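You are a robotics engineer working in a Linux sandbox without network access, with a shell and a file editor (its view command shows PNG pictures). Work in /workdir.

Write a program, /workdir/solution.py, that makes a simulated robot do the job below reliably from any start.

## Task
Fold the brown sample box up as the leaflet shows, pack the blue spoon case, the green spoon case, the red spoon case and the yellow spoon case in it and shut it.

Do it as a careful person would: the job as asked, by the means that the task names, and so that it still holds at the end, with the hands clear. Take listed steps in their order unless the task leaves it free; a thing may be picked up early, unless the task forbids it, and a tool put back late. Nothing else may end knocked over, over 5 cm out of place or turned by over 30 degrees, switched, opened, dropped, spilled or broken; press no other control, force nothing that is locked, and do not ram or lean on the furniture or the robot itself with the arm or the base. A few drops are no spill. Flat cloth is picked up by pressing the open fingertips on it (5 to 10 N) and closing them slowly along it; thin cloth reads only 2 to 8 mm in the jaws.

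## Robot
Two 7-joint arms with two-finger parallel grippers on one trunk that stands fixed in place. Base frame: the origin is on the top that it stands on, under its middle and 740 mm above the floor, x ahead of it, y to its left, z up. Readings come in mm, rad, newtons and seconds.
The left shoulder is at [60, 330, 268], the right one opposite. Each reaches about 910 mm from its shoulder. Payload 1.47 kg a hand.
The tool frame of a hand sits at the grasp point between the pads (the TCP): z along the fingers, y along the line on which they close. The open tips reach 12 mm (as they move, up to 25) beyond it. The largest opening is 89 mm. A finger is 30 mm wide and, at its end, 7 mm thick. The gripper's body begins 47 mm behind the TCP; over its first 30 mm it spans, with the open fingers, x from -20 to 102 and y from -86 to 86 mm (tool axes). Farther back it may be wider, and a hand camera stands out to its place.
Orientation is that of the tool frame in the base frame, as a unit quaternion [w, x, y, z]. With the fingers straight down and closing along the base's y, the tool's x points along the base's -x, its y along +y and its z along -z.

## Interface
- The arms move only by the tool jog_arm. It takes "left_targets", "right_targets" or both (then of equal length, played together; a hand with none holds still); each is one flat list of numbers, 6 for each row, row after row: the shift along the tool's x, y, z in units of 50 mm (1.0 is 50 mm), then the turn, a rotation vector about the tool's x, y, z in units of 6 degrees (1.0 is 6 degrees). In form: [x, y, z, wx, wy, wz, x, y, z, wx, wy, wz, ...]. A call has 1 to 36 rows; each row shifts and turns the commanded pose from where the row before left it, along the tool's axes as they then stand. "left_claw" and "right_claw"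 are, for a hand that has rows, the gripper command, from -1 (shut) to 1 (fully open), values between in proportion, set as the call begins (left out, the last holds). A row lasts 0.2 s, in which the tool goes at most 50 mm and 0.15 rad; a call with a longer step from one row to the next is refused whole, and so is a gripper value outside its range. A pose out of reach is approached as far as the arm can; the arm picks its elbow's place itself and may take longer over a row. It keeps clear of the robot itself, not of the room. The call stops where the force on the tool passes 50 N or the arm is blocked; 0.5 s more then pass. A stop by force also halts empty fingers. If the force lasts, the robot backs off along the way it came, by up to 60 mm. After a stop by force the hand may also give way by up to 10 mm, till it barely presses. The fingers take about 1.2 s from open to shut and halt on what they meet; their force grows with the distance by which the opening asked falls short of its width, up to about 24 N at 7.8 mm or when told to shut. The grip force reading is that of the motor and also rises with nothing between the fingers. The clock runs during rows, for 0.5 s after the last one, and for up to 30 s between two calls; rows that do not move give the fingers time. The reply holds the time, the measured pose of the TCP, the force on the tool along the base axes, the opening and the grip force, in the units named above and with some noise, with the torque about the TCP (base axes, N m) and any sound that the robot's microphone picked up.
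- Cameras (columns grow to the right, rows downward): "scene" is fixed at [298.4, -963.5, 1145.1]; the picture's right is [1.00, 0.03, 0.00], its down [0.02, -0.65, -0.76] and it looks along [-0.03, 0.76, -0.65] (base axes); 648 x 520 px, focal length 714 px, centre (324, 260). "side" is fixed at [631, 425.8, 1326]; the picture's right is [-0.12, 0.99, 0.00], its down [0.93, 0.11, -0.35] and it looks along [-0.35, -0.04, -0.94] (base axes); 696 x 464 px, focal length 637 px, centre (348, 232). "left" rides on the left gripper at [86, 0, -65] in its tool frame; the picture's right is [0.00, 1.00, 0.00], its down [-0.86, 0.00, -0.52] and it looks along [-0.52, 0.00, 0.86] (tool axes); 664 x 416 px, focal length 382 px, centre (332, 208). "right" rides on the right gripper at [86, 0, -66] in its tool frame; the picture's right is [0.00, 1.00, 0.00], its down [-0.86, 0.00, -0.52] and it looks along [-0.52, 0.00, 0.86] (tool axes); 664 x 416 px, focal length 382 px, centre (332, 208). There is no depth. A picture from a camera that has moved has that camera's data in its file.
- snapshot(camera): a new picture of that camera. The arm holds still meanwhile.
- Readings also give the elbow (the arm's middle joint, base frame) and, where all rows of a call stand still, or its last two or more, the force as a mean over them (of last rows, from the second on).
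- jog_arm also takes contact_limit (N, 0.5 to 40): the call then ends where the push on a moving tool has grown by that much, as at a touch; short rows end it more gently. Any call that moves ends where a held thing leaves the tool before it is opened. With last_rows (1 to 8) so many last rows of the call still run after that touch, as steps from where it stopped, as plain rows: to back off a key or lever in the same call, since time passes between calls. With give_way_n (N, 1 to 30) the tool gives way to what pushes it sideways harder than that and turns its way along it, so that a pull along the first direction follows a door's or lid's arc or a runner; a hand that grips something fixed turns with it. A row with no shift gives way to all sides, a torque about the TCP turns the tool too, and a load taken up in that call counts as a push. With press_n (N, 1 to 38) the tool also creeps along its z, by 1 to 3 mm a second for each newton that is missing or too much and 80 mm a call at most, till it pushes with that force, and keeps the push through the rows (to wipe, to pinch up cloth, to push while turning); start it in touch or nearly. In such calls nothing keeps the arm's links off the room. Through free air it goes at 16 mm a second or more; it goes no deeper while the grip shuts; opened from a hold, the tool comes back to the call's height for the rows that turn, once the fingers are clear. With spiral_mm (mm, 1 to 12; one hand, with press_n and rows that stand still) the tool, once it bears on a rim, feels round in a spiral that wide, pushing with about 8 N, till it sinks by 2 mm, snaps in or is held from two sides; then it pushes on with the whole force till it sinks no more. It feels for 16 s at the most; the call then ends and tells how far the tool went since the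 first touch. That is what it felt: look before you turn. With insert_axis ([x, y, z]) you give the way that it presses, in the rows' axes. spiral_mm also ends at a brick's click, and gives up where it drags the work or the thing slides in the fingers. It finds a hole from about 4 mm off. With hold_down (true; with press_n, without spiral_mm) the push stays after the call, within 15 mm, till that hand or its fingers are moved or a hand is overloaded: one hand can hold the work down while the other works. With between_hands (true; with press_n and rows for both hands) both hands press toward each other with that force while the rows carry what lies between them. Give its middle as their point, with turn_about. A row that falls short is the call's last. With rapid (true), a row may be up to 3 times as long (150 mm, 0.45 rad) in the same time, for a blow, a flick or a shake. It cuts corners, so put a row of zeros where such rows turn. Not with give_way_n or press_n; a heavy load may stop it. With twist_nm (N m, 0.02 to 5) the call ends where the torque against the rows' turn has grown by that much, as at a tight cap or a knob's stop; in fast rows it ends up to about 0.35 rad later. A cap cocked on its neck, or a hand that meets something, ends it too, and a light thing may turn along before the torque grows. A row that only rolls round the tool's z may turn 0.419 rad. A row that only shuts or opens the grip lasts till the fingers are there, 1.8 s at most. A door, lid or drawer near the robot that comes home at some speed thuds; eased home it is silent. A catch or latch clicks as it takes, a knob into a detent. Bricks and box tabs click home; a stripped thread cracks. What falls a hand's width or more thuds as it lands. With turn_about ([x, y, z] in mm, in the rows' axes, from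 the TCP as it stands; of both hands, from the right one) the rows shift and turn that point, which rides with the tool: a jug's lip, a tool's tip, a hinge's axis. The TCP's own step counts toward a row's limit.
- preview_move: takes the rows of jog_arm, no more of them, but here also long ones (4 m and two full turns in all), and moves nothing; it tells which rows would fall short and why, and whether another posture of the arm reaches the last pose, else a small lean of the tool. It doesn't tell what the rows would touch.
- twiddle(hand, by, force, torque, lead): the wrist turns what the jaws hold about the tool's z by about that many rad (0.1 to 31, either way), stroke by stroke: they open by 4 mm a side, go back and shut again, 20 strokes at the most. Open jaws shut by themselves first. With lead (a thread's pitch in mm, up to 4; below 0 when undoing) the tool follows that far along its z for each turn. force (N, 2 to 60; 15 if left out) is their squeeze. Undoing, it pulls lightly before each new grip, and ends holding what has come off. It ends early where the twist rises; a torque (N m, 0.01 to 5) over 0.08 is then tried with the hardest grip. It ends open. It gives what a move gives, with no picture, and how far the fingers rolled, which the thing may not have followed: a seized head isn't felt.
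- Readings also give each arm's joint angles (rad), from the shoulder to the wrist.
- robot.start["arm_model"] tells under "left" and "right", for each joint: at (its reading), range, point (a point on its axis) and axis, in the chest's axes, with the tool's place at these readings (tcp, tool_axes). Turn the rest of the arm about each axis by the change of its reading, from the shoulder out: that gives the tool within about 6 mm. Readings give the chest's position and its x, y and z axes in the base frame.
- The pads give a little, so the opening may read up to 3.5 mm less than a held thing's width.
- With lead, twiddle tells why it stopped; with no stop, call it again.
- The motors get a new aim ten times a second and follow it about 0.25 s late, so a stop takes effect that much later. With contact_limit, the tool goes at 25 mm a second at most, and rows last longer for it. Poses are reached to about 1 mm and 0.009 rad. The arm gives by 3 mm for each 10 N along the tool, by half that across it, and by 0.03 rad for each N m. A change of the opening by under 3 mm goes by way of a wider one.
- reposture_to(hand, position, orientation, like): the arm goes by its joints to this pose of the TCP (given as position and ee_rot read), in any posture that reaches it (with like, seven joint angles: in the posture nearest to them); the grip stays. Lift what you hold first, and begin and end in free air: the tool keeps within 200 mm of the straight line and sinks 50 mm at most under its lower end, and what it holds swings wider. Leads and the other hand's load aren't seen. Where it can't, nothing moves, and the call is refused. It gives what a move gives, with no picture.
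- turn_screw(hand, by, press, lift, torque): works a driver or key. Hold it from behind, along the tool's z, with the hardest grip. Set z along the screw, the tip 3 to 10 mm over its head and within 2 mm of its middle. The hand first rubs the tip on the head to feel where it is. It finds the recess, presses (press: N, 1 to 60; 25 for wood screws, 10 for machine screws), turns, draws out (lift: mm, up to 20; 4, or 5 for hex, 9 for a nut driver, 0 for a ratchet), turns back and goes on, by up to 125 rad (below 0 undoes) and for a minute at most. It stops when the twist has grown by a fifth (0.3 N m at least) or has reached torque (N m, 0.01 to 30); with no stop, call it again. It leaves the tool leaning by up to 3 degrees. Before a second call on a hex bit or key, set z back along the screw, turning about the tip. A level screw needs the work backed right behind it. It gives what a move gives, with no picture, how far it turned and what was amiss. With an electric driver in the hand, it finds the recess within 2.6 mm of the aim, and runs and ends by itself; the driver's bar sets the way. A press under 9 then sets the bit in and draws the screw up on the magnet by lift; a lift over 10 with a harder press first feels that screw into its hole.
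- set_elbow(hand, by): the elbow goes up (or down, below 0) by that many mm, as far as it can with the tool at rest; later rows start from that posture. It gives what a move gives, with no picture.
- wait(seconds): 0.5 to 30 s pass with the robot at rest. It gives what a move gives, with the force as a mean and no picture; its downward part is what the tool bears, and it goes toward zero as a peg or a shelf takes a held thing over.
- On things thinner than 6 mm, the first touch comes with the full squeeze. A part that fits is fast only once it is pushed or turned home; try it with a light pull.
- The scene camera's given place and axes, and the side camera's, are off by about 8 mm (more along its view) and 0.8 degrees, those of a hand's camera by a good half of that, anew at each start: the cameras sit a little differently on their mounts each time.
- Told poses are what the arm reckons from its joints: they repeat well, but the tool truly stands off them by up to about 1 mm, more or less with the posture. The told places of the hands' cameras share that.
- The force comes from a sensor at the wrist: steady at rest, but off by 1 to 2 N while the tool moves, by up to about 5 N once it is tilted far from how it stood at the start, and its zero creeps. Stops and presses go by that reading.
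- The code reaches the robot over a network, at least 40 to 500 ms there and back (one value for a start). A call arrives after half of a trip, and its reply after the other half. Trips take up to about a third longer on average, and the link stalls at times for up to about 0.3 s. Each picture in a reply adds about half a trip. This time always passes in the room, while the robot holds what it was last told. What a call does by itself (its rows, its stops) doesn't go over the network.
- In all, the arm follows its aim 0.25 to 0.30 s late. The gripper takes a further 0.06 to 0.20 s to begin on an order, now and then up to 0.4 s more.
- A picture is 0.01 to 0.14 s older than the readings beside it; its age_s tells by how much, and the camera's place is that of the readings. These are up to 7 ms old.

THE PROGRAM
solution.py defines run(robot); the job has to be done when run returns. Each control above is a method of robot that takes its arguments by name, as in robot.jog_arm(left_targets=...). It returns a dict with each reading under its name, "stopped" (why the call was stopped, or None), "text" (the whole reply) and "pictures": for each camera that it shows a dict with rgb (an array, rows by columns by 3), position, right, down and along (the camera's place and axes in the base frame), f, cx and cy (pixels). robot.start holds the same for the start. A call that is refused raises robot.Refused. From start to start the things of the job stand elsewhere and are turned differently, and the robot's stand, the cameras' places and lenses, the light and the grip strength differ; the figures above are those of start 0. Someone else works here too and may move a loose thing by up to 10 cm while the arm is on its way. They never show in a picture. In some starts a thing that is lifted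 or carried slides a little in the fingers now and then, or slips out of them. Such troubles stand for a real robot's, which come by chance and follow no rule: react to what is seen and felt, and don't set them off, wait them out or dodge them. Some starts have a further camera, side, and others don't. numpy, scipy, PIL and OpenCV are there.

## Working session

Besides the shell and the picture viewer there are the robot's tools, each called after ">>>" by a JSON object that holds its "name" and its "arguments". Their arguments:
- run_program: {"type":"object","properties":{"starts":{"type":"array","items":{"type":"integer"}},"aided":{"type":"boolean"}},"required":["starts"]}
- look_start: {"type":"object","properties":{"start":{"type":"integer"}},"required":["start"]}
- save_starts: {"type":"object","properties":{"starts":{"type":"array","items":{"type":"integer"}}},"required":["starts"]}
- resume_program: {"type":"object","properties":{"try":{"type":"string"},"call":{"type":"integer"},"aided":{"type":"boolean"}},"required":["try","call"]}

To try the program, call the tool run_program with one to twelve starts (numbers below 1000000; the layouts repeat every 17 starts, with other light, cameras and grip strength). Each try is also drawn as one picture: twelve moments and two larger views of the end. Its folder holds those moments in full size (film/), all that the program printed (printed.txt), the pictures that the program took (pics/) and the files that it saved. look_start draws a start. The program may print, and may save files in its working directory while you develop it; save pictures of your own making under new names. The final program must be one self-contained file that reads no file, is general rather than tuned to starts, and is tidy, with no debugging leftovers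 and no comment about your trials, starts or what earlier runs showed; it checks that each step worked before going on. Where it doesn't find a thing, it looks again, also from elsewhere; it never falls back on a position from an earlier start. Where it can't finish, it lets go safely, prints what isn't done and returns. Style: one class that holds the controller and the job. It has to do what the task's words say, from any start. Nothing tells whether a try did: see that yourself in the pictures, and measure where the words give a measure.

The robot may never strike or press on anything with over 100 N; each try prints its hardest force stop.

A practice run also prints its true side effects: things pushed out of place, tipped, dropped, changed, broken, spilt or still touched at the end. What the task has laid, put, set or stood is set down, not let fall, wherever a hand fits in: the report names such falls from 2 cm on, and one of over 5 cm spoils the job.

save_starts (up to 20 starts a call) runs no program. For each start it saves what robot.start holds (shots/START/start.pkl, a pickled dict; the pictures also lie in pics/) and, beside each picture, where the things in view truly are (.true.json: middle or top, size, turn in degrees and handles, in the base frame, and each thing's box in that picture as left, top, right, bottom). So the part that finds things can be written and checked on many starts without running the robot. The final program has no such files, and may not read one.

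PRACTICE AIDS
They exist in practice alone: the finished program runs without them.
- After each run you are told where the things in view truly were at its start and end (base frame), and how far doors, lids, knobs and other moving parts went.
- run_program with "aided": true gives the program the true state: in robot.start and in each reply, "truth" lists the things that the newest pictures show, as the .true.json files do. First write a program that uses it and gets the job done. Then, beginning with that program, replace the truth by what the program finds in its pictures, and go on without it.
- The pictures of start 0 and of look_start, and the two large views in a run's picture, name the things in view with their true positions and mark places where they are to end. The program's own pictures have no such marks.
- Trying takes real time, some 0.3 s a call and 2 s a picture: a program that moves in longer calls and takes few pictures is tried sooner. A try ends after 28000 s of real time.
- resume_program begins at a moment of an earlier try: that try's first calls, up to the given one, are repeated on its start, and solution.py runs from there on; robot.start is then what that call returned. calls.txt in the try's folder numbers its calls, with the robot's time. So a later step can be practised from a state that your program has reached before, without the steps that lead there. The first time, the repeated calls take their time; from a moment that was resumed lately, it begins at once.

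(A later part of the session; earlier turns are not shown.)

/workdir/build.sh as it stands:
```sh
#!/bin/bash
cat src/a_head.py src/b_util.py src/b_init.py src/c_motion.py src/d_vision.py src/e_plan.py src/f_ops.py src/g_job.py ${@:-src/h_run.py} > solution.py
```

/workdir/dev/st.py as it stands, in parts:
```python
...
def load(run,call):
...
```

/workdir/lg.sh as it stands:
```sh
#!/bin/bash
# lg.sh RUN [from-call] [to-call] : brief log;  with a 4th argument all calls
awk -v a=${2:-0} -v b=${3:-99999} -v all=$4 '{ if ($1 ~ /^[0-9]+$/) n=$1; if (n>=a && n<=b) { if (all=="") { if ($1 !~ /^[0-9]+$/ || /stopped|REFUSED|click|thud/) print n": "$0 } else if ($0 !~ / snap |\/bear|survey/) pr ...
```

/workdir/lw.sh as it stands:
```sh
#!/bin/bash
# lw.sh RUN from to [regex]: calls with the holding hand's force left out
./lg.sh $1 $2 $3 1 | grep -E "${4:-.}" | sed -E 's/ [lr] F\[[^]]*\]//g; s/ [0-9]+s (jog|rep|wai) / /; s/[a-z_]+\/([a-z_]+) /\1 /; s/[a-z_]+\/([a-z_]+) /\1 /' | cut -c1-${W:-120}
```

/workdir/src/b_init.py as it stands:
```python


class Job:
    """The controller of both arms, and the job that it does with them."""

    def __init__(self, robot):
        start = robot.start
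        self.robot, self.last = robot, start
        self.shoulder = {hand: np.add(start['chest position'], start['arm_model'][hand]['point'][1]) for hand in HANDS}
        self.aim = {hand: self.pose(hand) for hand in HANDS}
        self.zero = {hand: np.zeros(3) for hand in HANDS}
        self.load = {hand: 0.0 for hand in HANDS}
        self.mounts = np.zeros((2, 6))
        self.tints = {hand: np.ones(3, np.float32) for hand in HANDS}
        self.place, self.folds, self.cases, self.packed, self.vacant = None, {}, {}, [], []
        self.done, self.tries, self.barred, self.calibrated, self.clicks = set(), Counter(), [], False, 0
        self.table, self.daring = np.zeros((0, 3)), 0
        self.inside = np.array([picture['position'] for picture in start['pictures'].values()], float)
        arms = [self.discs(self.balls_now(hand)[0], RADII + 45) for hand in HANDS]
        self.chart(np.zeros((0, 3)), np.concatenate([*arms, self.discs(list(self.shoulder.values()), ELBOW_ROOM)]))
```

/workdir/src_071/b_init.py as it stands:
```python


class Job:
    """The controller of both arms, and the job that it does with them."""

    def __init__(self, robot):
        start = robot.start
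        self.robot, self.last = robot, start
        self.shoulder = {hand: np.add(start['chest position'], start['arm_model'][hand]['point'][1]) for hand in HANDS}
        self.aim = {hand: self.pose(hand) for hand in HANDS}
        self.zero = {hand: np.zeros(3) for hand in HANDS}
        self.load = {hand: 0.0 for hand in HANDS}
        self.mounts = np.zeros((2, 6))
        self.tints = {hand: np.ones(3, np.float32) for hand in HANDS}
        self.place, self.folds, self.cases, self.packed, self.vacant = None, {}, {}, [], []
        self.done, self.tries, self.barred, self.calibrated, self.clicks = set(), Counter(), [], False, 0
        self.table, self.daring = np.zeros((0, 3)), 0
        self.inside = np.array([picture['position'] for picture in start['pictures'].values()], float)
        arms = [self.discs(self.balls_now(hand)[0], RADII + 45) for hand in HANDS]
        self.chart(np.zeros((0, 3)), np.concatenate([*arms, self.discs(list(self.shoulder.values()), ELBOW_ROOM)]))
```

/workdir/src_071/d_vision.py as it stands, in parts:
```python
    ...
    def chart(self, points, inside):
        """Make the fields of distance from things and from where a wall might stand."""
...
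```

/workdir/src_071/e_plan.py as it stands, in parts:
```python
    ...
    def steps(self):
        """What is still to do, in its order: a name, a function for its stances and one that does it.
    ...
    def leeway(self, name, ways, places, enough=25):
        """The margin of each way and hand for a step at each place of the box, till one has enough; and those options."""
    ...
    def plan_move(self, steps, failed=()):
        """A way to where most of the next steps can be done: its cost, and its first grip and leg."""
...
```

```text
truly, parts that move: brown sample box left front ear turns from 90 (shut) to 0 (open) degrees: -0 at the start, -74.2 to 156.8 on the way, 89.6 at the end; brown sample box inner wall turns from 90 (shut) to 0 (open) degrees: 0 at the start, -1 to 108.9 on the way, 98.7 at the end; brown sample box wall top turns from 90 (shut) to 0 (open) degrees: -0 at the start, -0 to 94.6 on the way, 80.3 at the end; brown sample box front wall turns from 90 (shut) to 0 (open) degrees: -0 at the start, -0.1 to 89.9 on the way, 89.5 at the end; brown sample box left side turns from 90 (shut) to 0 (open) degrees: 0 at the start, 0 to 160.3 on the way, 88.8 at the end; brown sample box right front ear turns from 90 (shut) to 0 (open) degrees: -0 at the start, -56.7 to 159.1 on the way, 89.6 at the end; brown sample box left back ear turns from 90 (shut) to 0 (open) degrees: 0 at the start, -74.1 to 153.8 on the way, 89.6 at the end; brown sample box right side turns from 90 (shut) to 0 (open) degrees: 0 at the start, 0 to 155.5 on the way, 89.2 at the end
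Trying the blue again: stopped (left hand): the held thing left the tool; the commanded pose is now the measured one.
Trying the green again: the green case is not in the fingers.
Trying the back wall again: the back wall stands at only 3 degrees.
The box is folded, packed and shut.

start 22: the program ran to its end; ended at 1034 s after 595 calls; force stops 0; side effects: none; picture: runs/071_start22/film.png
truly, at the start (base frame, mm): brown sample box middle [216.0, -38.0, 2.0], turned 118.0 degrees; blue spoon case middle [265.0, 235.0, 14.0], turned 98.0 degrees; brown sample box inside top [215.0, -39.0, 3.0], turned 118.0 degrees; green spoon case middle [256.0, 333.0, 14.0], turned 93.0 degrees; red spoon case middle [191.0, 228.0, 14.0], turned 91.0 degrees; yellow spoon case middle [182.0, 326.0, 14.0], turned 97.0 degrees; brown sample box inner wall middle [344.0, 29.0, 2.0], turned to 0.0 degrees (shut 90.0, open 0.0); brown sample box wall top middle [320.0, 16.0, 2.0], turned to -0.0 degrees (shut 90.0, open 0.0); brown sample box front wall middle [296.0, 4.0, 2.0], turned to -0.0 degrees (shut 90.0, open 0.0); brown sample box left front ear middle [351.0, -97.0, 2.0], turned to -0.0 degrees (shut 90.0, open 0.0); brown sample box right front ear middle [245.0, 107.0, 2.0], turned to -0.0 degrees (shut 90.0, open 0.0); brown sample box left side middle [270.0, -140.0, 2.0], turned to 0.0 degrees (shut 90.0, open 0.0); brown sample box right side middle [163.0, 64.0, 2.0], turned to 0.0 degrees (shut 90.0, open 0.0); brown sample box back wall middle [136.0, -80.0, 2.0], turned to -0.0 degrees (shut 90.0, open 0.0); steel tray middle [223.0, 280.0, 6.0], turned 95.0 degrees; brown sample box left back ear middle [190.0, -181.0, 2.0],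 turned to 0.0 degrees (shut 90.0, open 0.0)
truly, at the end (base frame, mm): brown sample box middle [311.0, -347.0, 2.0], turned -10.0 degrees; blue spoon case middle [356.0, -322.0, 13.0], turned -10.0 degrees; brown sample box inside top [311.0, -346.0, 3.0], turned -10.0 degrees; green spoon case middle [267.0, -307.0, 13.0], turned 172.0 degrees; red spoon case middle [265.0, -362.0, 13.0], turned 169.0 degrees; yellow spoon case middle [346.0, -376.0, 13.0], turned -10.0 degrees; brown sample box wall top middle [300.0, -410.0, 49.0], turned to 87.4 degrees (shut 90.0, open 0.0); brown sample box lid middle [312.0, -340.0, 47.0], turned to 93.6 degrees (shut 90.0, open 0.0); brown sample box back wall middle [322.0, -281.0, 25.0], turned to 87.4 degrees (shut 90.0, open 0.0); brown sample box front wall middle [299.0, -413.0, 25.0], turned to 89.4 degrees (shut 90.0, open 0.0); brown sample box lid flap middle [301.0, -402.0, 27.0], turned to 86.1 degrees (shut 90.0, open 0.0); brown sample box inner wall middle [300.0, -406.0, 26.0], turned to 91.7 degrees (shut 90.0, open 0.0); brown sample box left back ear middle [257.0, -274.0, 25.0], turned to 89.5 degrees (shut 90.0, open 0.0); brown sample box right back ear middle [386.0, -296.0, 25.0], turned to 89.5 degrees (shut 90.0, open 0.0); brown sample box left front ear middle [238.0, -399.0, 25.0], turned to 89.6 degrees (shut 90.0, open 0.0); brown sample box right front ear middle [361.0, -421.0, 25.0], turned to 89.6 degrees (shut 90.0, open 0.0)
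truly, parts that move: brown sample box inner wall turns from 90 (shut) to 0 (open) degrees: 0 at the start, -7.2 to 108.5 on the way, 91.7 at the end; brown sample box wall top turns from 90 (shut) to 0 (open) degrees: -0 at the start, -0 to 98.7 on the way, 87.4 at the end; brown sample box front wall turns from 90 (shut) to 0 (open) degrees: -0 at the start, -0 to 90.6 on the way, 89.4 at the end; brown sample box left front ear turns from 90 (shut) to 0 (open) degrees: -0 at the start, -47.8 to 157 on the way, 89.6 at the end; brown sample box right front ear turns from 90 (shut) to 0 (open) degrees: -0 at the start, -66.9 to 159.4 on the way, 89.6 at the end; brown sample box left side turns from 90 (shut) to 0 (open) degrees: 0 at the start, 0 to 153 on the way, 89.4 at the end; brown sample box right side turns from 90 (shut) to 0 (open) degrees: 0 at the start, 0 to 158.5 on the way, 89.1 at the end; brown sample box back wall turns from 90 (shut) to 0 (open) degrees: -0 at the start, -0.5 to 90.6 on the way, 87.4 at the end
The box is folded, packed and shut.

start 24: the program ran to its end; ended at 1292 s after 629 calls; force stops 1, the hardest at 50 N; side effects: none; picture: runs/071_start24/film.png
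truly, at the start (base frame, mm): brown sample box middle [180.0, 9.0, 2.0], turned 97.0 degrees; blue spoon case middle [272.0, 220.0, 14.0], turned 90.0 degrees; brown sample box inside top [178.0, 9.0, 3.0], turned 97.0 degrees; green spoon case middle [277.0, 318.0, 14.0], turned 85.0 degrees; red spoon case middle [198.0, 223.0, 14.0], turned 83.0 degrees; yellow spoon case middle [203.0, 321.0, 14.0], turned 89.0 degrees; brown sample box inner wall middle [322.0, 27.0, 2.0], turned to 0.0 degrees (shut 90.0, open 0.0); brown sample box wall top middle [296.0, 24.0, 2.0], turned to -0.0 degrees (shut 90.0, open 0.0); brown sample box front wall middle [269.0, 21.0, 2.0], turned to -0.0 degrees (shut 90.0, open 0.0); brown sample box right front ear middle [257.0, 135.0, 2.0], turned to -0.0 degrees (shut 90.0, open 0.0); brown sample box left front ear middle [286.0, -93.0, 2.0], turned to -0.0 degrees (shut 90.0, open 0.0); brown sample box right side middle [166.0, 124.0, 2.0], turned to 0.0 degrees (shut 90.0, open 0.0); steel tray middle [238.0, 271.0, 6.0], turned 87.0 degrees; brown sample box left side middle [194.0, -105.0, 2.0], turned to 0.0 degrees (shut 90.0, open 0.0); brown sample box back wall middle [90.0, -2.0, 2.0], turned to -0.0 degrees (shut 90.0, open 0.0); brown sample box right back ear middle [77.0, 113.0, 2.0], turned to 0.0 degrees (shut 90.0, open 0.0)
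truly, at the end (base frame, mm): brown sample box middle [309.0, -341.0, 2.0], turned -10.0 degrees; blue spoon case middle [357.0, -314.0, 13.0], turned -10.0 degrees; brown sample box inside top [310.0, -340.0, 3.0], turned -10.0 degrees; green spoon case middle [348.0, -373.0, 13.0], turned -10.0 degrees; red spoon case middle [277.0, -306.0, 13.0], turned 168.0 degrees; yellow spoon case middle [264.0, -357.0, 13.0], turned -10.0 degrees; brown sample box wall top middle [298.0, -404.0, 49.0], turned to 86.8 degrees (shut 90.0, open 0.0); brown sample box lid middle [311.0, -334.0, 48.0], turned to 93.1 degrees (shut 90.0, open 0.0); brown sample box back wall middle [321.0, -275.0, 25.0], turned to 87.3 degrees (shut 90.0, open 0.0); brown sample box lid flap middle [299.0, -396.0, 28.0], turned to 86.5 degrees (shut 90.0, open 0.0); brown sample box front wall middle [297.0, -407.0, 25.0], turned to 89.4 degrees (shut 90.0, open 0.0); brown sample box inner wall middle [299.0, -400.0, 26.0], turned to 92.3 degrees (shut 90.0, open 0.0); brown sample box right back ear middle [385.0, -291.0, 25.0], turned to 89.5 degrees (shut 90.0, open 0.0); brown sample box left back ear middle [256.0, -267.0, 25.0], turned to 89.5 degrees (shut 90.0, open 0.0); brown sample box left front ear middle [236.0, -392.0, 25.0], turned to 89.6 degrees (shut 90.0, open 0.0); brown sample box right front ear middle [359.0, -415.0, 25.0], turned to 89.6 degrees (shut 90.0, open 0.0)
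truly, parts that move: brown sample box inner wall turns from 90 (shut) to 0 (open) degrees: 0 at the start, -7.1 to 108.4 on the way, 92.3 at the end; brown sample box wall top turns from 90 (shut) to 0 (open) degrees: -0 at the start, -0 to 98.8 on the way, 86.8 at the end; brown sample box front wall turns from 90 (shut) to 0 (open) degrees: -0 at the start, -0 to 91 on the way, 89.4 at the end; brown sample box right front ear turns from 90 (shut) to 0 (open) degrees: -0 at the start, -56.7 to 157.3 on the way, 89.6 at the end; brown sample box left front ear turns from 90 (shut) to 0 (open) degrees: -0 at the start, -42.9 to 161.7 on the way, 89.6 at the end; brown sample box right side turns from 90 (shut) to 0 (open) degrees: 0 at the start, 0 to 155.6 on the way, 89.3 at the end; brown sample box left side turns from 90 (shut) to 0 (open) degrees: 0 at the start, 0 to 151.6 on the way, 89.1 at the end; brown sample box back wall turns from 90 (shut) to 0 (open) degrees: -0 at the start, -0.2 to 90.6 on the way, 87.3 at the end
Trying the front wall again: stopped in row 3 (left hand): the force on the tool passed its limit at 50 N (the readings are from after the stop); the commanded pose is now the measured one.
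The box is folded, packed and shut.

start 27: the program did not end by itself; ended at 176 s after 106 calls; force stops 0; side effects: none; picture: runs/071_start27/film.png
truly, at the start (base frame, mm): brown sample box middle [240.0, 2.0, 2.0], turned 112.0 degrees; blue spoon case middle [291.0, 291.0, 14.0], turned 94.0 degrees; brown sample box inside top [239.0, 2.0, 3.0], turned 112.0 degrees; green spoon case middle [289.0, 389.0, 14.0], turned 89.0 degrees; red spoon case middle [217.0, 289.0, 14.0], turned 87.0 degrees; yellow spoon case middle [215.0, 387.0, 14.0], turned 93.0 degrees; brown sample box inner wall middle [374.0, 55.0, 2.0], turned to -0.0 degrees (shut 90.0, open 0.0); brown sample box wall top middle [349.0, 46.0, 2.0], turned to -0.0 degrees (shut 90.0, open 0.0); brown sample box front wall middle [324.0, 36.0, 2.0], turned to -0.0 degrees (shut 90.0, open 0.0); brown sample box left front ear middle [369.0, -70.0, 2.0], turned to -0.0 degrees (shut 90.0, open 0.0); blue t-shirt middle [19.0, 601.0, 22.0], its own corners (two of the hem, then the upper outer ends) [[-140.0, 710.0, 40.0], [130.0, 701.0, 34.0], [176.0, 578.0, 20.0], [-119.0, 555.0, 36.0]], the middle of its top edge [54.0, 476.0, 44.0], 23% lying open; laundry basket middle [15.0, 600.0, 25.0], turned 90.0 degrees; brown sample box right front ear middle [284.0, 143.0, 2.0], turned to -0.0 degrees (shut 90.0, open 0.0); brown sample box left side middle [283.0, -105.0, 2.0], turned to 0.0 degrees (shut 90.0, open 0.0); brown sample box right side middle [198.0, 109.0, 2.0], turned to 0.0 degrees (shut 90.0, open 0.0); brown sample box back wall middle [157.0, -31.0, 2.0], turned to -0.0 degrees (shut 90.0, open 0.0)
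truly, at the end (base frame, mm): brown sample box middle [241.0, 1.0, 2.0], turned 112.0 degrees; blue spoon case middle [291.0, 291.0, 14.0], turned 94.0 degrees; brown sample box inside top [240.0, 0.0, 3.0], turned 112.0 degrees; green spoon case middle [289.0, 389.0, 14.0], turned 89.0 degrees; red spoon case middle [217.0, 289.0, 14.0], turned 87.0 degrees; yellow spoon case middle [215.0, 387.0, 14.0], turned 93.0 degrees; brown sample box right side middle [206.0, 89.0, 25.0], turned to 82.0 degrees (shut 90.0, open 0.0); brown sample box right front ear middle [280.0, 137.0, 22.0], turned to -35.5 degrees (shut 90.0, open 0.0); brown sample box left side middle [285.0, -106.0, 2.0], turned to 0.1 degrees (shut 90.0, open 0.0); brown sample box front wall middle [325.0, 35.0, 2.0], turned to 0.0 degrees (shut 90.0, open 0.0); brown sample box left front ear middle [370.0, -71.0, 2.0], turned to 0.0 degrees (shut 90.0, open 0.0); brown sample box wall top middle [350.0, 45.0, 2.0], turned to -0.0 degrees (shut 90.0, open 0.0); brown sample box right back ear middle [121.0, 71.0, 23.0], turned to -35.6 degrees (shut 90.0, open 0.0); brown sample box inner wall middle [374.0, 55.0, 2.0], turned to -0.0 degrees (shut 90.0, open 0.0); brown sample box back wall middle [158.0, -33.0, 2.0], turned to -0.0 degrees (shut 90.0, open 0.0); brown sample box left back ear middle [201.0, -139.0, 2.0], turned to 0.0 degrees (shut 90.0, open 0.0)
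truly, parts that move: brown sample box inner wall turns from 90 (shut) to 0 (open) degrees: -0 at the start, -0 to -0 on the way, -0 at the end; brown sample box wall top turns from 90 (shut) to 0 (open) degrees: -0 at the start, -0 to -0 on the way, -0 at the end; brown sample box front wall turns from 90 (shut) to 0 (open) degrees: -0 at the start, -0 to 0.1 on the way, 0 at the end; brown sample box left front ear turns from 90 (shut) to 0 (open) degrees: -0 at the start, -0 to -0 on the way, 0 at the end; brown sample box right front ear turns from 90 (shut) to 0 (open) degrees: -0 at the start, -73.1 to -0 on the way, -35.5 at the end; brown sample box left side turns from 90 (shut) to 0 (open) degrees: 0 at the start, 0 to 0.1 on the way, 0.1 at the end; brown sample box right side turns from 90 (shut) to 0 (open) degrees: 0 at the start, 0 to 160 on the way, 82 at the end; brown sample box back wall turns from 90 (shut) to 0 (open) degrees: -0 at the start, -0 to 0.1 on the way, -0 at the end

start 28: the program ran to its end; ended at 878 s after 534 calls; force stops 0; side effects: none; picture: runs/071_start28/film.png
truly, at the start (base frame, mm): brown sample box middle [247.0, 84.0, 2.0], turned 94.0 degrees; blue spoon case middle [215.0, 316.0, 14.0], turned 5.0 degrees; brown sample box inside top [246.0, 84.0, 3.0], turned 94.0 degrees; green spoon case middle [313.0, 319.0, 14.0], turned 0.0 degrees; red spoon case middle [212.0, 389.0, 14.0], turned -2.0 degrees; yellow spoon case middle [310.0, 393.0, 14.0], turned 4.0 degrees; blue t-shirt middle [19.0, 601.0, 22.0], its own corners (two of the hem, then the upper outer ends) [[-140.0, 710.0, 40.0], [130.0, 701.0, 34.0], [176.0, 578.0, 20.0], [-119.0, 555.0, 36.0]], the middle of its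 top edge [54.0, 476.0, 44.0], 23% lying open; laundry basket middle [15.0, 600.0, 25.0], turned 90.0 degrees; brown sample box inner wall middle [391.0, 95.0, 2.0], turned to -0.0 degrees (shut 90.0, open 0.0); brown sample box left front ear middle [348.0, -24.0, 2.0], turned to -0.0 degrees (shut 90.0, open 0.0); brown sample box wall top middle [364.0, 93.0, 2.0], turned to -0.0 degrees (shut 90.0, open 0.0); brown sample box front wall middle [337.0, 91.0, 2.0], turned to -0.0 degrees (shut 90.0, open 0.0); brown sample box left side middle [256.0, -31.0, 2.0], turned to 0.0 degrees (shut 90.0, open 0.0); brown sample box right front ear middle [331.0, 205.0, 2.0], turned to -0.0 degrees (shut 90.0, open 0.0); brown sample box right side middle [239.0, 199.0, 2.0], turned to 0.0 degrees (shut 90.0, open 0.0); brown sample box left back ear middle [167.0, -38.0, 2.0], turned to 0.0 degrees (shut 90.0, open 0.0)
truly, at the end (base frame, mm): brown sample box middle [331.0, -177.0, 2.0], turned 9.0 degrees; blue spoon case middle [215.0, 316.0, 14.0], turned 5.0 degrees; brown sample box inside top [331.0, -175.0, 3.0], turned 9.0 degrees; green spoon case middle [313.0, 319.0, 14.0], turned 0.0 degrees; red spoon case middle [212.0, 389.0, 14.0], turned -2.0 degrees; yellow spoon case middle [310.0, 393.0, 14.0], turned 4.0 degrees; brown sample box inner wall middle [347.0, -279.0, 38.0], turned to 61.6 degrees (shut 90.0, open 0.0); brown sample box left back ear middle [252.0, -123.0, 30.0], turned to 84.2 degrees (shut 90.0, open 0.0); brown sample box left side middle [236.0, -192.0, 25.0], turned to 79.1 degrees (shut 90.0, open 0.0); brown sample box right front ear middle [408.0, -229.0, 30.0], turned to 89.7 degrees (shut 90.0, open 0.0); brown sample box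 wall top middle [349.0, -290.0, 15.0], turned to 48.1 degrees (shut 90.0, open 0.0); brown sample box left front ear middle [275.0, -255.0, 30.0], turned to 80.4 degrees (shut 90.0, open 0.0); brown sample box right back ear middle [391.0, -104.0, 30.0], turned to 91.0 degrees (shut 90.0, open 0.0); brown sample box front wall middle [345.0, -266.0, 7.0], turned to 13.3 degrees (shut 90.0, open 0.0); brown sample box back wall middle [317.0, -88.0, 2.0], turned to -0.0 degrees (shut 90.0, open 0.0); brown sample box right side middle [426.0, -162.0, 25.0], turned to 78.3 degrees (shut 90.0, open 0.0)
truly, parts that move: brown sample box inner wall turns from 90 (shut) to 0 (open) degrees: -0 at the start, -4.3 to 105.4 on the way, 61.6 at the end; brown sample box left front ear turns from 90 (shut) to 0 (open) degrees: -0 at the start, -59.6 to 156.1 on the way, 80.4 at the end; brown sample box wall top turns from 90 (shut) to 0 (open) degrees: -0 at the start, -0 to 87.3 on the way, 48.1 at the end; brown sample box front wall turns from 90 (shut) to 0 (open) degrees: -0 at the start, -0.1 to 89.5 on the way, 13.3 at the end; brown sample box left side turns from 90 (shut) to 0 (open) degrees: 0 at the start, 0 to 156.4 on the way, 79.1 at the end; brown sample box right front ear turns from 90 (shut) to 0 (open) degrees: -0 at the start, -40 to 172 on the way, 89.7 at the end; brown sample box right side turns from 90 (shut) to 0 (open) degrees: 0 at the start, 0 to 150.8 on the way, 78.3 at the end; brown sample box left back ear turns from 90 (shut) to 0 (open) degrees: 0 at the start, -59.6 to 153.8 on the way, 84.2 at the end
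Trying the front wall again: the left hand stayed 12 mm short of its aim.
Trying the front wall again: the front wall is 3 mm thick.
Trying the front wall again: stopped in row 8 (left hand): the force on the tool changed by as much as was asked; the commanded pose now lies on the row's line, as far along as the tool got.
Trying the front wall again: stopped in row 8 (left hand): the force on the tool changed by as much as was asked; the commanded pose now lies on the row's line, as far along as the tool got.
Trying the front wall again: stopped in row 8 (right hand): the force on the tool changed by as much as was asked; the commanded pose now lies on the row's line, as far along as the tool got.
Trying the front wall again: the inner wall did not stand up between the fingers.
Trying the front wall again: stopped in row 8 (right hand): the force on the tool changed by as much as was asked; the commanded pose now lies on the row's line, as far along as the tool got.
Trying the front wall again: stopped in row 8 (right hand): the force on the tool changed by as much as was asked; the commanded pose now lies on the row's line, as far along as the tool got.
Not done: front wall, left wing, right wing, flap, blue, green, red, yellow, back wall, lid (stopped in row 8 (right hand): the force on the tool changed by as much as was asked; the commanded pose now lies on the row's line, as far along as the tool got).

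start 29: the program ran to its end; ended at 1409 s after 766 calls; force stops 0; side effects: none; picture: runs/071_start29/film.png
truly, at the start (base frame, mm): brown sample box middle [161.0, 144.0, 2.0], turned -99.0 degrees; blue spoon case middle [214.0, -73.0, 14.0], turned -96.0 degrees; brown sample box inside top [163.0, 143.0, 3.0], turned -99.0 degrees; green spoon case middle [198.0, -170.0, 14.0], turned -101.0 degrees; red spoon case middle [287.0, -85.0, 14.0], turned -103.0 degrees; yellow spoon case middle [271.0, -181.0, 14.0], turned -97.0 degrees; box leaflet middle [559.0, 183.0, 133.0], turned -82.0 degrees; brown sample box left lid wing middle [354.0, 218.0, 2.0], turned to 0.0 degrees (shut 90.0, open 0.0); steel tray middle [243.0, -127.0, 6.0], turned -99.0 degrees; brown sample box lid flap middle [413.0, 102.0, 2.0], turned to 0.0 degrees (shut 90.0, open 0.0); brown sample box lid middle [334.0, 115.0, 2.0], turned to -0.0 degrees (shut 90.0, open 0.0); brown sample box right lid wing middle [319.0, 11.0, 2.0], turned to 0.0 degrees (shut 90.0, open 0.0); blue t-shirt middle [331.0, -400.0, 22.0], its own corners (two of the hem, then the upper outer ends) [[491.0, -510.0, 40.0], [221.0, -501.0, 34.0], [174.0, -378.0, 20.0], [469.0, -354.0, 36.0]], the middle of its top edge [296.0, -276.0, 44.0], 23% lying open; brown sample box left back ear middle [268.0, 242.0, 2.0], turned to 0.0 degrees (shut 90.0, open 0.0); laundry basket middle [335.0, -400.0, 25.0], turned -90.0 degrees; brown sample box back wall middle [250.0, 129.0, 2.0], turned to -0.0 degrees (shut 90.0, open 0.0)
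truly, at the end (base frame, mm): brown sample box middle [290.0, 351.0, 2.0], turned -171.0 degrees; blue spoon case middle [336.0, 325.0, 13.0], turned 9.0 degrees; brown sample box inside top [291.0, 350.0, 3.0], turned -171.0 degrees; green spoon case middle [249.0, 308.0, 13.0], turned -171.0 degrees; red spoon case middle [329.0, 380.0, 13.0], turned -171.0 degrees; yellow spoon case middle [245.0, 367.0, 13.0], turned -170.0 degrees; brown sample box wall top middle [280.0, 414.0, 49.0], turned to 87.6 degrees (shut 90.0, open 0.0); brown sample box lid middle [292.0, 344.0, 48.0], turned to 93.0 degrees (shut 90.0, open 0.0); brown sample box back wall middle [301.0, 284.0, 25.0], turned to 87.3 degrees (shut 90.0, open 0.0); brown sample box lid flap middle [282.0, 406.0, 29.0], turned to 86.6 degrees (shut 90.0, open 0.0); brown sample box front wall middle [280.0, 417.0, 25.0], turned to 89.4 degrees (shut 90.0, open 0.0); brown sample box inner wall middle [281.0, 410.0, 26.0], turned to 91.6 degrees (shut 90.0, open 0.0); brown sample box right back ear middle [236.0, 278.0, 25.0], turned to 89.4 degrees (shut 90.0, open 0.0); brown sample box left back ear middle [365.0, 299.0, 25.0], turned to 89.4 degrees (shut 90.0, open 0.0); brown sample box right front ear middle [218.0, 404.0, 25.0], turned to 89.6 degrees (shut 90.0, open 0.0); brown sample box left front ear middle [342.0, 424.0, 25.0], turned to 89.6 degrees (shut 90.0, open 0.0)
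truly, parts that move: brown sample box left lid wing turns from 90 (shut) to 0 (open) degrees: 0 at the start, 0 to 165.4 on the way, 89.7 at the end; brown sample box lid flap turns from 90 (shut) to 0 (open) degrees: 0 at the start, 0 to 144.1 on the way, 86.6 at the end; brown sample box lid turns from 90 (shut) to 0 (open) degrees: -0 at the start, -0.4 to 93 on the way, 93 at the end; brown sample box right lid wing turns from 90 (shut) to 0 (open) degrees: 0 at the start, 0 to 162.9 on the way, 90.1 at the end; brown sample box left back ear turns from 90 (shut) to 0 (open) degrees: 0 at the start, -26.8 to 153.1 on the way, 89.4 at the end; brown sample box back wall turns from 90 (shut) to 0 (open) degrees: -0 at the start, -0.5 to 90.6 on the way, 87.3 at the end; brown sample box right back ear turns from 90 (shut) to 0 (open) degrees: 0 at the start, -30.7 to 152.9 on the way, 89.4 at the end; brown sample box right side turns from 90 (shut) to 0 (open) degrees: 0 at the start, 0 to 146.6 on the way, 89.2 at the end
Trying the right front ear again: the box is not where it was.
Trying the right wing again: the right wing stands at only 18 degrees.
The box is folded, packed and shut.

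start 32: the program ran to its end; ended at 1270 s after 652 calls; force stops 0; side effects: none; picture: runs/071_start32/film.png
truly, at the start (base frame, mm): brown sample box middle [169.0, 147.0, 2.0], turned -96.0 degrees; blue spoon case middle [141.0, -143.0, 14.0], turned -16.0 degrees; brown sample box inside top [171.0, 146.0, 3.0], turned -96.0 degrees; green spoon case middle [234.0, -175.0, 14.0], turned -21.0 degrees; red spoon case middle [165.0, -73.0, 14.0], turned -23.0 degrees; yellow spoon case middle [258.0, -105.0, 14.0], turned -17.0 degrees; box leaflet middle [548.0, 224.0, 133.0], turned -88.0 degrees; brown sample box lid flap middle [424.0, 121.0, 2.0], turned to 0.0 degrees (shut 90.0, open 0.0); brown sample box lid middle [344.0, 129.0, 2.0], turned to -0.0 degrees (shut 90.0, open 0.0); brown sample box left lid wing middle [357.0, 233.0, 2.0], turned to 0.0 degrees (shut 90.0, open 0.0); brown sample box right lid wing middle [336.0, 25.0, 2.0], turned to 0.0 degrees (shut 90.0, open 0.0); brown sample box back wall middle [259.0, 138.0, 2.0], turned to -0.0 degrees (shut 90.0, open 0.0); brown sample box left back ear middle [270.0, 252.0, 2.0], turned to 0.0 degrees (shut 90.0, open 0.0); steel tray middle [200.0, -124.0, 6.0], turned -19.0 degrees; brown sample box right back ear middle [247.0, 23.0, 2.0], turned to 0.0 degrees (shut 90.0, open 0.0); blue t-shirt middle [331.0, -400.0, 22.0], its own corners (two of the hem, then the upper outer ends) [[491.0, -510.0, 40.0], [221.0, -501.0, 34.0], [174.0, -378.0, 20.0], [469.0, -354.0, 36.0]], the middle of its top edge [296.0, -276.0, 44.0], 23% lying open
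truly, at the end (base frame, mm): brown sample box middle [330.0, 95.0, 2.0], turned 1.0 degrees; blue spoon case middle [285.0, 126.0, 13.0], turned 1.0 degrees; brown sample box inside top [330.0, 97.0, 3.0], turned 1.0 degrees; green spoon case middle [286.0, 71.0, 13.0], turned 1.0 degrees; red spoon case middle [371.0, 130.0, 13.0], turned -179.0 degrees; yellow spoon case middle [372.0, 73.0, 13.0], turned 1.0 degrees; brown sample box lid middle [330.0, 102.0, 48.0], turned to 93.3 degrees (shut 90.0, open 0.0); brown sample box back wall middle [329.0, 163.0, 25.0], turned to 87.3 degrees (shut 90.0, open 0.0); brown sample box right back ear middle [395.0, 160.0, 25.0], turned to 89.5 degrees (shut 90.0, open 0.0); brown sample box left back ear middle [264.0, 158.0, 25.0], turned to 89.5 degrees (shut 90.0, open 0.0); brown sample box wall top middle [331.0, 32.0, 49.0], turned to 87.1 degrees (shut 90.0, open 0.0); brown sample box right lid wing middle [417.0, 101.0, 30.0], turned to 90.6 degrees (shut 90.0, open 0.0); brown sample box left lid wing middle [243.0, 98.0, 30.0], turned to 89.2 degrees (shut 90.0, open 0.0); brown sample box right side middle [422.0, 97.0, 25.0], turned to 89.3 degrees (shut 90.0, open 0.0); brown sample box left side middle [239.0, 94.0, 25.0], turned to 89.3 degrees (shut 90.0, open 0.0); brown sample box lid flap middle [331.0, 40.0, 28.0], turned to 86.3 degrees (shut 90.0, open 0.0)
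truly, parts that move: brown sample box lid flap turns from 90 (shut) to 0 (open) degrees: 0 at the start, 0 to 140.1 on the way, 86.3 at the end; brown sample box lid turns from 90 (shut) to 0 (open) degrees: -0 at the start, -0.2 to 93.3 on the way, 93.3 at the end; brown sample box left lid wing turns from 90 (shut) to 0 (open) degrees: 0 at the start, 0 to 166 on the way, 89.2 at the end; brown sample box right lid wing turns from 90 (shut) to 0 (open) degrees: 0 at the start, 0 to 163.5 on the way, 90.6 at the end; brown sample box back wall turns from 90 (shut) to 0 (open) degrees: -0 at the start, -0.4 to 90.6 on the way, 87.3 at the end; brown sample box left back ear turns from 90 (shut) to 0 (open) degrees: 0 at the start, -39.9 to 155.1 on the way, 89.5 at the end; brown sample box right back ear turns from 90 (shut) to 0 (open) degrees: 0 at the start, -50 to 157.4 on the way, 89.5 at the end; brown sample box right side turns from 90 (shut) to 0 (open) degrees: 0 at the start, 0 to 153.6 on the way, 89.3 at the end
The box is folded, packed and shut.

start 33: the program ran to its end; ended at 956 s after 599 calls; force stops 0; side effects: none; picture: runs/071_start33/film.png
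truly, at the start (base frame, mm): brown sample box middle [265.0, 105.0, 2.0], turned 112.0 degrees; blue spoon case middle [252.0, 485.0, 14.0], turned -82.0 degrees; brown sample box inside top [263.0, 105.0, 3.0], turned 112.0 degrees; green spoon case middle [260.0, 387.0, 14.0], turned -87.0 degrees; red spoon case middle [326.0, 491.0, 14.0], turned -89.0 degrees; yellow spoon case middle [334.0, 393.0, 14.0], turned -83.0 degrees; blue t-shirt middle [19.0, 701.0, 22.0], its own corners (two of the hem, then the upper outer ends) [[-140.0, 810.0, 40.0], [130.0, 801.0, 34.0], [176.0, 678.0, 20.0], [-119.0, 655.0, 36.0]], the middle of its top edge [54.0, 576.0, 44.0], 23% lying open; laundry basket middle [15.0, 700.0, 25.0], turned 90.0 degrees; brown sample box left front ear middle [394.0, 33.0, 2.0], turned to -0.0 degrees (shut 90.0, open 0.0); brown sample box front wall middle [349.0, 139.0, 2.0], turned to -0.0 degrees (shut 90.0, open 0.0); brown sample box wall top middle [374.0, 149.0, 2.0], turned to -0.0 degrees (shut 90.0, open 0.0); brown sample box left side middle [308.0, -2.0, 2.0], turned to 0.0 degrees (shut 90.0, open 0.0); brown sample box inner wall middle [398.0, 159.0, 2.0], turned to -0.0 degrees (shut 90.0, open 0.0); brown sample box left back ear middle [225.0, -35.0, 2.0], turned to 0.0 degrees (shut 90.0, open 0.0); brown sample box right front ear middle [308.0, 246.0, 2.0], turned to -0.0 degrees (shut 90.0, open 0.0); brown sample box back wall middle [181.0, 71.0, 2.0], turned to -0.0 degrees (shut 90.0, open 0.0)
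truly, at the end (base frame, mm): brown sample box middle [333.0, 131.0, 2.0], turned 174.0 degrees; blue spoon case middle [371.0, 95.0, 13.0], turned 174.0 degrees; brown sample box inside top [333.0, 130.0, 3.0], turned 174.0 degrees; green spoon case middle [286.0, 100.0, 13.0], turned -5.0 degrees; red spoon case middle [377.0, 150.0, 13.0], turned 174.0 degrees; yellow spoon case middle [292.0, 158.0, 13.0], turned 175.0 degrees; brown sample box wall top middle [339.0, 195.0, 49.0], turned to 88.5 degrees (shut 90.0, open 0.0); brown sample box lid middle [332.0, 124.0, 48.0], turned to 92.7 degrees (shut 90.0, open 0.0); brown sample box back wall middle [326.0, 64.0, 25.0], turned to 87.3 degrees (shut 90.0, open 0.0); brown sample box lid flap middle [338.0, 186.0, 29.0], turned to 86.9 degrees (shut 90.0, open 0.0); brown sample box front wall middle [339.0, 198.0, 25.0], turned to 89.4 degrees (shut 90.0, open 0.0); brown sample box inner wall middle [339.0, 191.0, 26.0], turned to 90.7 degrees (shut 90.0, open 0.0); brown sample box right back ear middle [261.0, 75.0, 25.0], turned to 89.4 degrees (shut 90.0, open 0.0); brown sample box left back ear middle [391.0, 62.0, 25.0], turned to 89.4 degrees (shut 90.0, open 0.0); brown sample box right front ear middle [277.0, 201.0, 25.0], turned to 89.6 degrees (shut 90.0, open 0.0); brown sample box left front ear middle [401.0, 188.0, 25.0], turned to 89.6 degrees (shut 90.0, open 0.0)
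truly, parts that move: brown sample box left front ear turns from 90 (shut) to 0 (open) degrees: -0 at the start, -50.2 to 157.2 on the way, 89.6 at the end; brown sample box front wall turns from 90 (shut) to 0 (open) degrees: -0 at the start, -0 to 90.6 on the way, 89.4 at the end; brown sample box wall top turns from 90 (shut) to 0 (open) degrees: -0 at the start, -0 to 98.6 on the way, 88.5 at the end; brown sample box left side turns from 90 (shut) to 0 (open) degrees: 0 at the start, 0 to 153.7 on the way, 89.2 at the end; brown sample box inner wall turns from 90 (shut) to 0 (open) degrees: -0 at the start, -7.3 to 108.5 on the way, 90.7 at the end; brown sample box left back ear turns from 90 (shut) to 0 (open) degrees: 0 at the start, -50.1 to 153.5 on the way, 89.4 at the end; brown sample box right front ear turns from 90 (shut) to 0 (open) degrees: -0 at the start, -58.5 to 159.5 on the way, 89.6 at the end; brown sample box back wall turns from 90 (shut) to 0 (open) degrees: -0 at the start, -0.3 to 90.6 on the way, 87.3 at the end
Trying the green again: the green case is not in the fingers.
The box is folded, packed and shut.
```

```bash
cd /workdir; ls runs/071_start27 | tr '\n' ' '; cat runs/071_start27/printed.txt | tail; tail -5 runs/071_start27/calls.txt | cut -c1-200; tail -8 runs/071_start27/log.txt | cut -c1-200; grep -h END runs/071*/log.txt | tr '\n' ';'
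```

```text
calls.txt film film.png log.txt pics printed.txt solution.py state106.pkl state74.pkl 102 172.1 s jog_arm
103 173.3 s jog_arm
104 175.0 s jog_arm
105 175.4 s snapshot
106 175.9 s snapshot
102 172s jog crease L [31.8 61.  92.5] F[ 0.1  0.1 -0.2] g0.0 r F[-4.9 -4.9 22.5] 
103 173s jog crease/settle/let_go L [ 32.   61.  102.8] F[ 0.1  0.4 -0.2] g0.0 R [ 31.9 -55.2  27.4] F[0.3 0.8 2.1] g0.0 
104 175s jog settle/let_go/rise L [ 31.7  61.1 125.6] F[ 0.2 -0.1  0. ] g0.0 R [ 30.8 -55.4 123.3] F[-0.6  0.2 -0.1] g0.0 
105 snap left settle/look/snap
106 snap right settle/look/snap
  FIT 0.89 [241.3   1.2  22.1] RS=84 RFE=-34 RBE=-36
  TRU ERR [0.3 0.1 0.1] tilt 0 RFE=-36 RS=82 RBE=-36
== STEP left side call 106 try 0 t 175 real 339
END t 1091 real 1826;END t 1248 real 2065;END t 1477 real 2518;END t 1034 real 1878;END t 1290 real 2117;END t 878 real 1463;END t 1408 real 2491;END t 1269 real 2098;END t 956 real 1733;
```

```bash
cd /workdir; n=$(grep "STEP front wall" runs/071_start28/log.txt | head -1 | awk '{print $6}'); m=$(grep "STEP front wall" runs/071_start28/log.txt | sed -n 2p | awk '{print $6}'); echo $n $m; W=200 ./lw.sh 071_start28 $((m-28)) $m | grep -v "overlook\|rise"; grep -A3 "TROUBLE front" runs/071_start28/log.txt | head -4 | cut -c1-600
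```

```text
239 298
270 lift_front L [112.3 29. 47.9] F[-2.4 -1.4 2.4] g3.5 
271 lift_front L [69.8 28.7 91.3] F[3.2 -3.6 -1.1] g3.1 
272 lift_front L [72.4 30.4 98.4] F[0.4 0.7 0.6] g39.9 
273 lift_front L [84.6 30.3 134.9] F[-0.1 0.5 0.4] g39.9 
274 roll_front L [167.3 30.7 83.] F[0.1 0.5 0.5] g39.9 
275 roll_front L [57.8 29.4 87.4] F[0.2 0.2 4.9] g39.9 
277 steer L [53.7 29.3 79.2] F[-1.1 -0.3 7.2] g40.2 
278 steer L [51.1 29.3 68.4] F[-2.1 -0.9 9.2] g40.9 
279 steer L [47.1 29.1 64.8] F[-3.7 1.4 19.9] g43.8 
281 steer L [48.1 29.3 64.9] F[-2.7 4.5 35.7] g40.9 
282 steer L [50.1 29.3 64.6] F[1.7 6. 48.8] g36.0 
283 steer L [57.8 32. 40.2] F[-3.1 -5.3 6.2] g30.8 
284 arrive L [64.4 35.8 29.9] F[-0.2 0.5 0.3] g28.7 stopped in row 1 (left hand): the held thing left the tool
285 arrive L [57.3 32.2 40.5] F[-0.1 0.5 0.3] g28.7 R [-29. -49.8 26.2] F[-1.4 3.7 25.1] g0.0 
!! TROUBLE front wall the left hand stayed 12 mm short of its aim
 TEXT left joints allow a turn about the tool's z of: [0.873, -5.061] | right joints allow a turn about the tool's z of: [3.316, -4.363]
 ARM left [279.7 40.2 40.5] x [-1. -0.1 0.] q [0.8 0. 0.1 2.6 0. 0.5 -2.1] el [99.9 280.1 558.8] model el [98.4 279.6 558.9]
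 ARM right [369.8 -37.5 26.2] x [1. 0.1 0.] q [0.7 0.2 0.1 2.5 0.7 0.3 0.] el [146. -257.9 544.] model el [142.4 -253.7 543.7]
286 grip L [57.4 32.2 40.5] F[-0.1 0.3 0.5] g44.8 
287 let_go L [57.4 32.3 50.6] F[0.1 0.3 0.5] g44.8 
289 let_go R [-32.1 -48.1 27.1] F[1.7 -1.1 4.5] g0.0 
 FIT 0.38 [325.1 -76.9 95.5] LS=87 LFE=80 LBE=90 RS=76 RFE=80 RBE=90 FW=16 WT=18 IW=-1
 TRU ERR [-58.5 -3.5 -1.5] tilt 0 LFE=81 IW=62 WT=48 FW=51 LS=82 RFE=88 LBE=85 RBE=91 RS=79
 FIT 0.38 [324.9 -76.9 95.3] LS=87 LFE=80 LBE=90 RS=76 RFE=80 RBE=90 FW=16 WT=18 IW=-1
 TRU ERR [-58.4 -3.5 -1.7] tilt 0 LFE=81 IW=62 WT=48 FW=51 LS=82 RFE=88 LBE=85 RBE=91 RS=79
297 travel R [-98.2 -122.8 269.1] F[0.1 -0.1 0.1] g0.0 
 FIT 0.97 [316.9 -19.2 97.4] LS=83 LFE=80 LBE=90 RS=79 RFE=80 RBE=90 FW=49 WT=50 IW=59
 TRU ERR [-0.4 -0.9 0.4] tilt 0 LFE=81 IW=62 WT=48 FW=51 LS=82 RFE=88 LBE=85 RBE=91 RS=79
== STEP front wall call 298 try 1 t 504 real 873
!! TROUBLE front wall the left hand stayed 12 mm short of its aim
   TEXT left joints allow a turn about the tool's z of: [0.873, -5.061] | right joints allow a turn about the tool's z of: [3.316, -4.363]
   ARM left [279.7  40.2  40.5] x [-1.  -0.1  0. ] q [ 0.8  0.   0.1  2.6  0.   0.5 -2.1] el [ 99.9 280.1 558.8] model el [ 98.4 279.6 558.9]
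   ARM right [369.8 -37.5  26.2] x [1.  0.1 0. ] q [0.7 0.2 0.1 2.5 0.7 0.3 0. ] el [ 146.  -257.9  544. ] model el [ 142.4 -253.7  543.7]
```

```bash
cd /workdir; ./lg.sh 071_start28 236 256 | tail -6; W=120 ./lw.sh 071_start28 256 270; for s in 18 20 21 22 24 29 32 33; do echo "== $s: $(./lg.sh 071_start$s 0 9999 1 | grep -E "roll_front/steer|roll_front/bear" | grep steer | head -7 | sed -E 's/ [lr] F\[[^]]*\]//g' | sed -E 's/.*steer [LR] \[([^ ]*) [^ ]* ([^ ]*)\] F\[([^ ]*) [^ ]* ([^]]*)\].*/\1,\2:\4/' | tr '\n' ' ')"; done
```

```text
239: TRU ERR [-1. 0. -0.4] tilt 0 LFE=74 LS=81 RFE=90 LBE=85 RBE=91 RS=73
239: == STEP front wall call 239 try 0 t 402 real 708
245: FIT 0.94 [316. -13.7 95.5] LS=82 LFE=80 LBE=90 RS=79 RFE=80 RBE=90
245: TRU ERR [0.3 0. -0.5] tilt 0 LFE=74 LS=81 RFE=90 LBE=85 RBE=91 RS=73
252: FIT 0.99 [317.4 -13.6 95.7] LS=84 LFE=80 LBE=90 RS=79 RFE=80 RBE=90
252: TRU ERR [0.2 -1.4 -0.3] tilt 0 LFE=74 LS=81 RFE=90 LBE=85 RBE=91 RS=73
256 catch_edge L [177.6 14.4 24.5] F[0. 0.1 2.2] g0.0 
257 catch_edge L [172. 14.4 24.4] F[2.2 0.1 4.] g0.0 
258 catch_edge L [171.4 14.6 24.3] F[7.9 -0.3 5.4] g0.0 
259 catch_edge L [170.9 14.7 24.5] F[10.5 -1.2 6.7] g0.0 
260 prise L [169.6 15.6 29.6] F[7.4 -0.3 -0.1] g0.0 
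261 prise L [167. 16.6 38.8] F[9.6 -0.1 0.8] g0.0 
262 prise L [161.4 17.4 49.7] F[12.9 2.1 2.7] g0.0 
263 prise L [150.1 17.1 61.8] F[8.9 4.2 4.1] g0.0 
264 prise L [155.5 15.7 72.8] F[0. 0.1 0.] g0.0 
265 prise L [179.2 15. 69.5] F[-0.2 -0.1 -0.2] g0.0 
266 lift_front L [148.9 30.3 64.2] F[-0. -0.4 -0.6] g59.5 
267 descend 
268 descend L [148.7 29.8 26.3] F[-0.1 0.2 0.7] g59.5 
269 lift_front L [122.2 30.8 46.5] F[9.4 0.2 4.6] g61.6 
270 lift_front L [112.3 29. 47.9] F[-2.4 -1.4 2.4] g3.5 
== 18: 54.5,78.:5.8 52.9,66.2:4.3 50.1,57.1:6.2 51.3,49.6:7.7 55.9,45.1:1.6 -28.2,26.1:24.2 55.7,32.8:7.3 
== 20: 54.4,77.2:5.4 52.1,64.5:4.2 50.4,55.7:6.4 52.1,48.1:8.2 53.6,41.6:1.5 -29.7,27.2:3.4 -29.5,26.2:21.5 
== 21: 55.3,78.4:8.1 53.1,69.3:11.8 49.7,57.1:8.3 49.4,48.9:2.5 52.4,46.7:3.5 53.5,40.6:3.2 54.,32.3:4.2 
== 22: 54.6,76.9:5.1 53.1,64.5:4.1 50.2,55.6:6.3 52.1,48.4:8.7 55.6,41.7:0.2 -25.1,27.6:1.7 -26.1,26.2:21.4 
== 24: 55.4,77.3:5.7 52.,64.4:4. 50.3,54.9:6.1 52.2,46.9:5.8 52.,45.3:-0.3 -29.6,27.5:3.2 -29.8,27.4:3.3 
== 29: 53.6,80.9:7.2 52.6,68.4:6.5 47.4,62.5:10.6 51.2,57.1:-1.3 -29.1,26.2:23. 54.3,43.7:4.3 54.2,35.5:4.3 
== 32: 54.3,78.7:5.8 52.5,65.8:4.1 49.7,57.8:5.7 51.6,49.5:6. 54.3,42.8:4.8 55.1,32.9:3.9 
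== 33: 54.6,77.3:5.9 52.7,64.3:3.9 50.4,55.3:6.3 51.9,48.3:7.7 53.4,43.3:2.4 -25.7,26.1:21.8 55.7,36.6:0.6 
```

```bash
cd /workdir; ./build.sh; cat > dev/p5.py <<'E'
from p1 import *
import faulthandler, resource
faulthandler.dump_traceback_later(60,exit=True)
run,call=sys.argv[1].split(':'); j=Job.__new__(Job); j.__dict__.update(pickle.load(open(f'runs/{run}/state{call}.pkl','rb')))
j.chart(j.things,np.zeros((0,3))); steps=j.steps(); name,st,act=steps[0]
t=time.time(); M,O=j.leeway(name,st(name),j.place[None],99); print(M.max(),time.time()-t)
p=j.plan_move(steps); print(p.leg,time.time()-t,resource.getrusage(0).ru_maxrss/1e3)
E
(ulimit -v 6000000; python dev/p5.py 071_start27:106 2>&1 | tail -20); free -m
```

```text
-7.643651443733042 0.026397228240966797
[[241.3   1.2  22.1]
 [266.3   1.2  12.1]
 [291.3   1.2   4.6]
 [316.3   1.2   2.1]] 4.607101917266846 1203.48
               total        used        free      shared  buff/cache   available
Mem:            3984         460        3187          13         568        3524
Swap:              0           0           0
```

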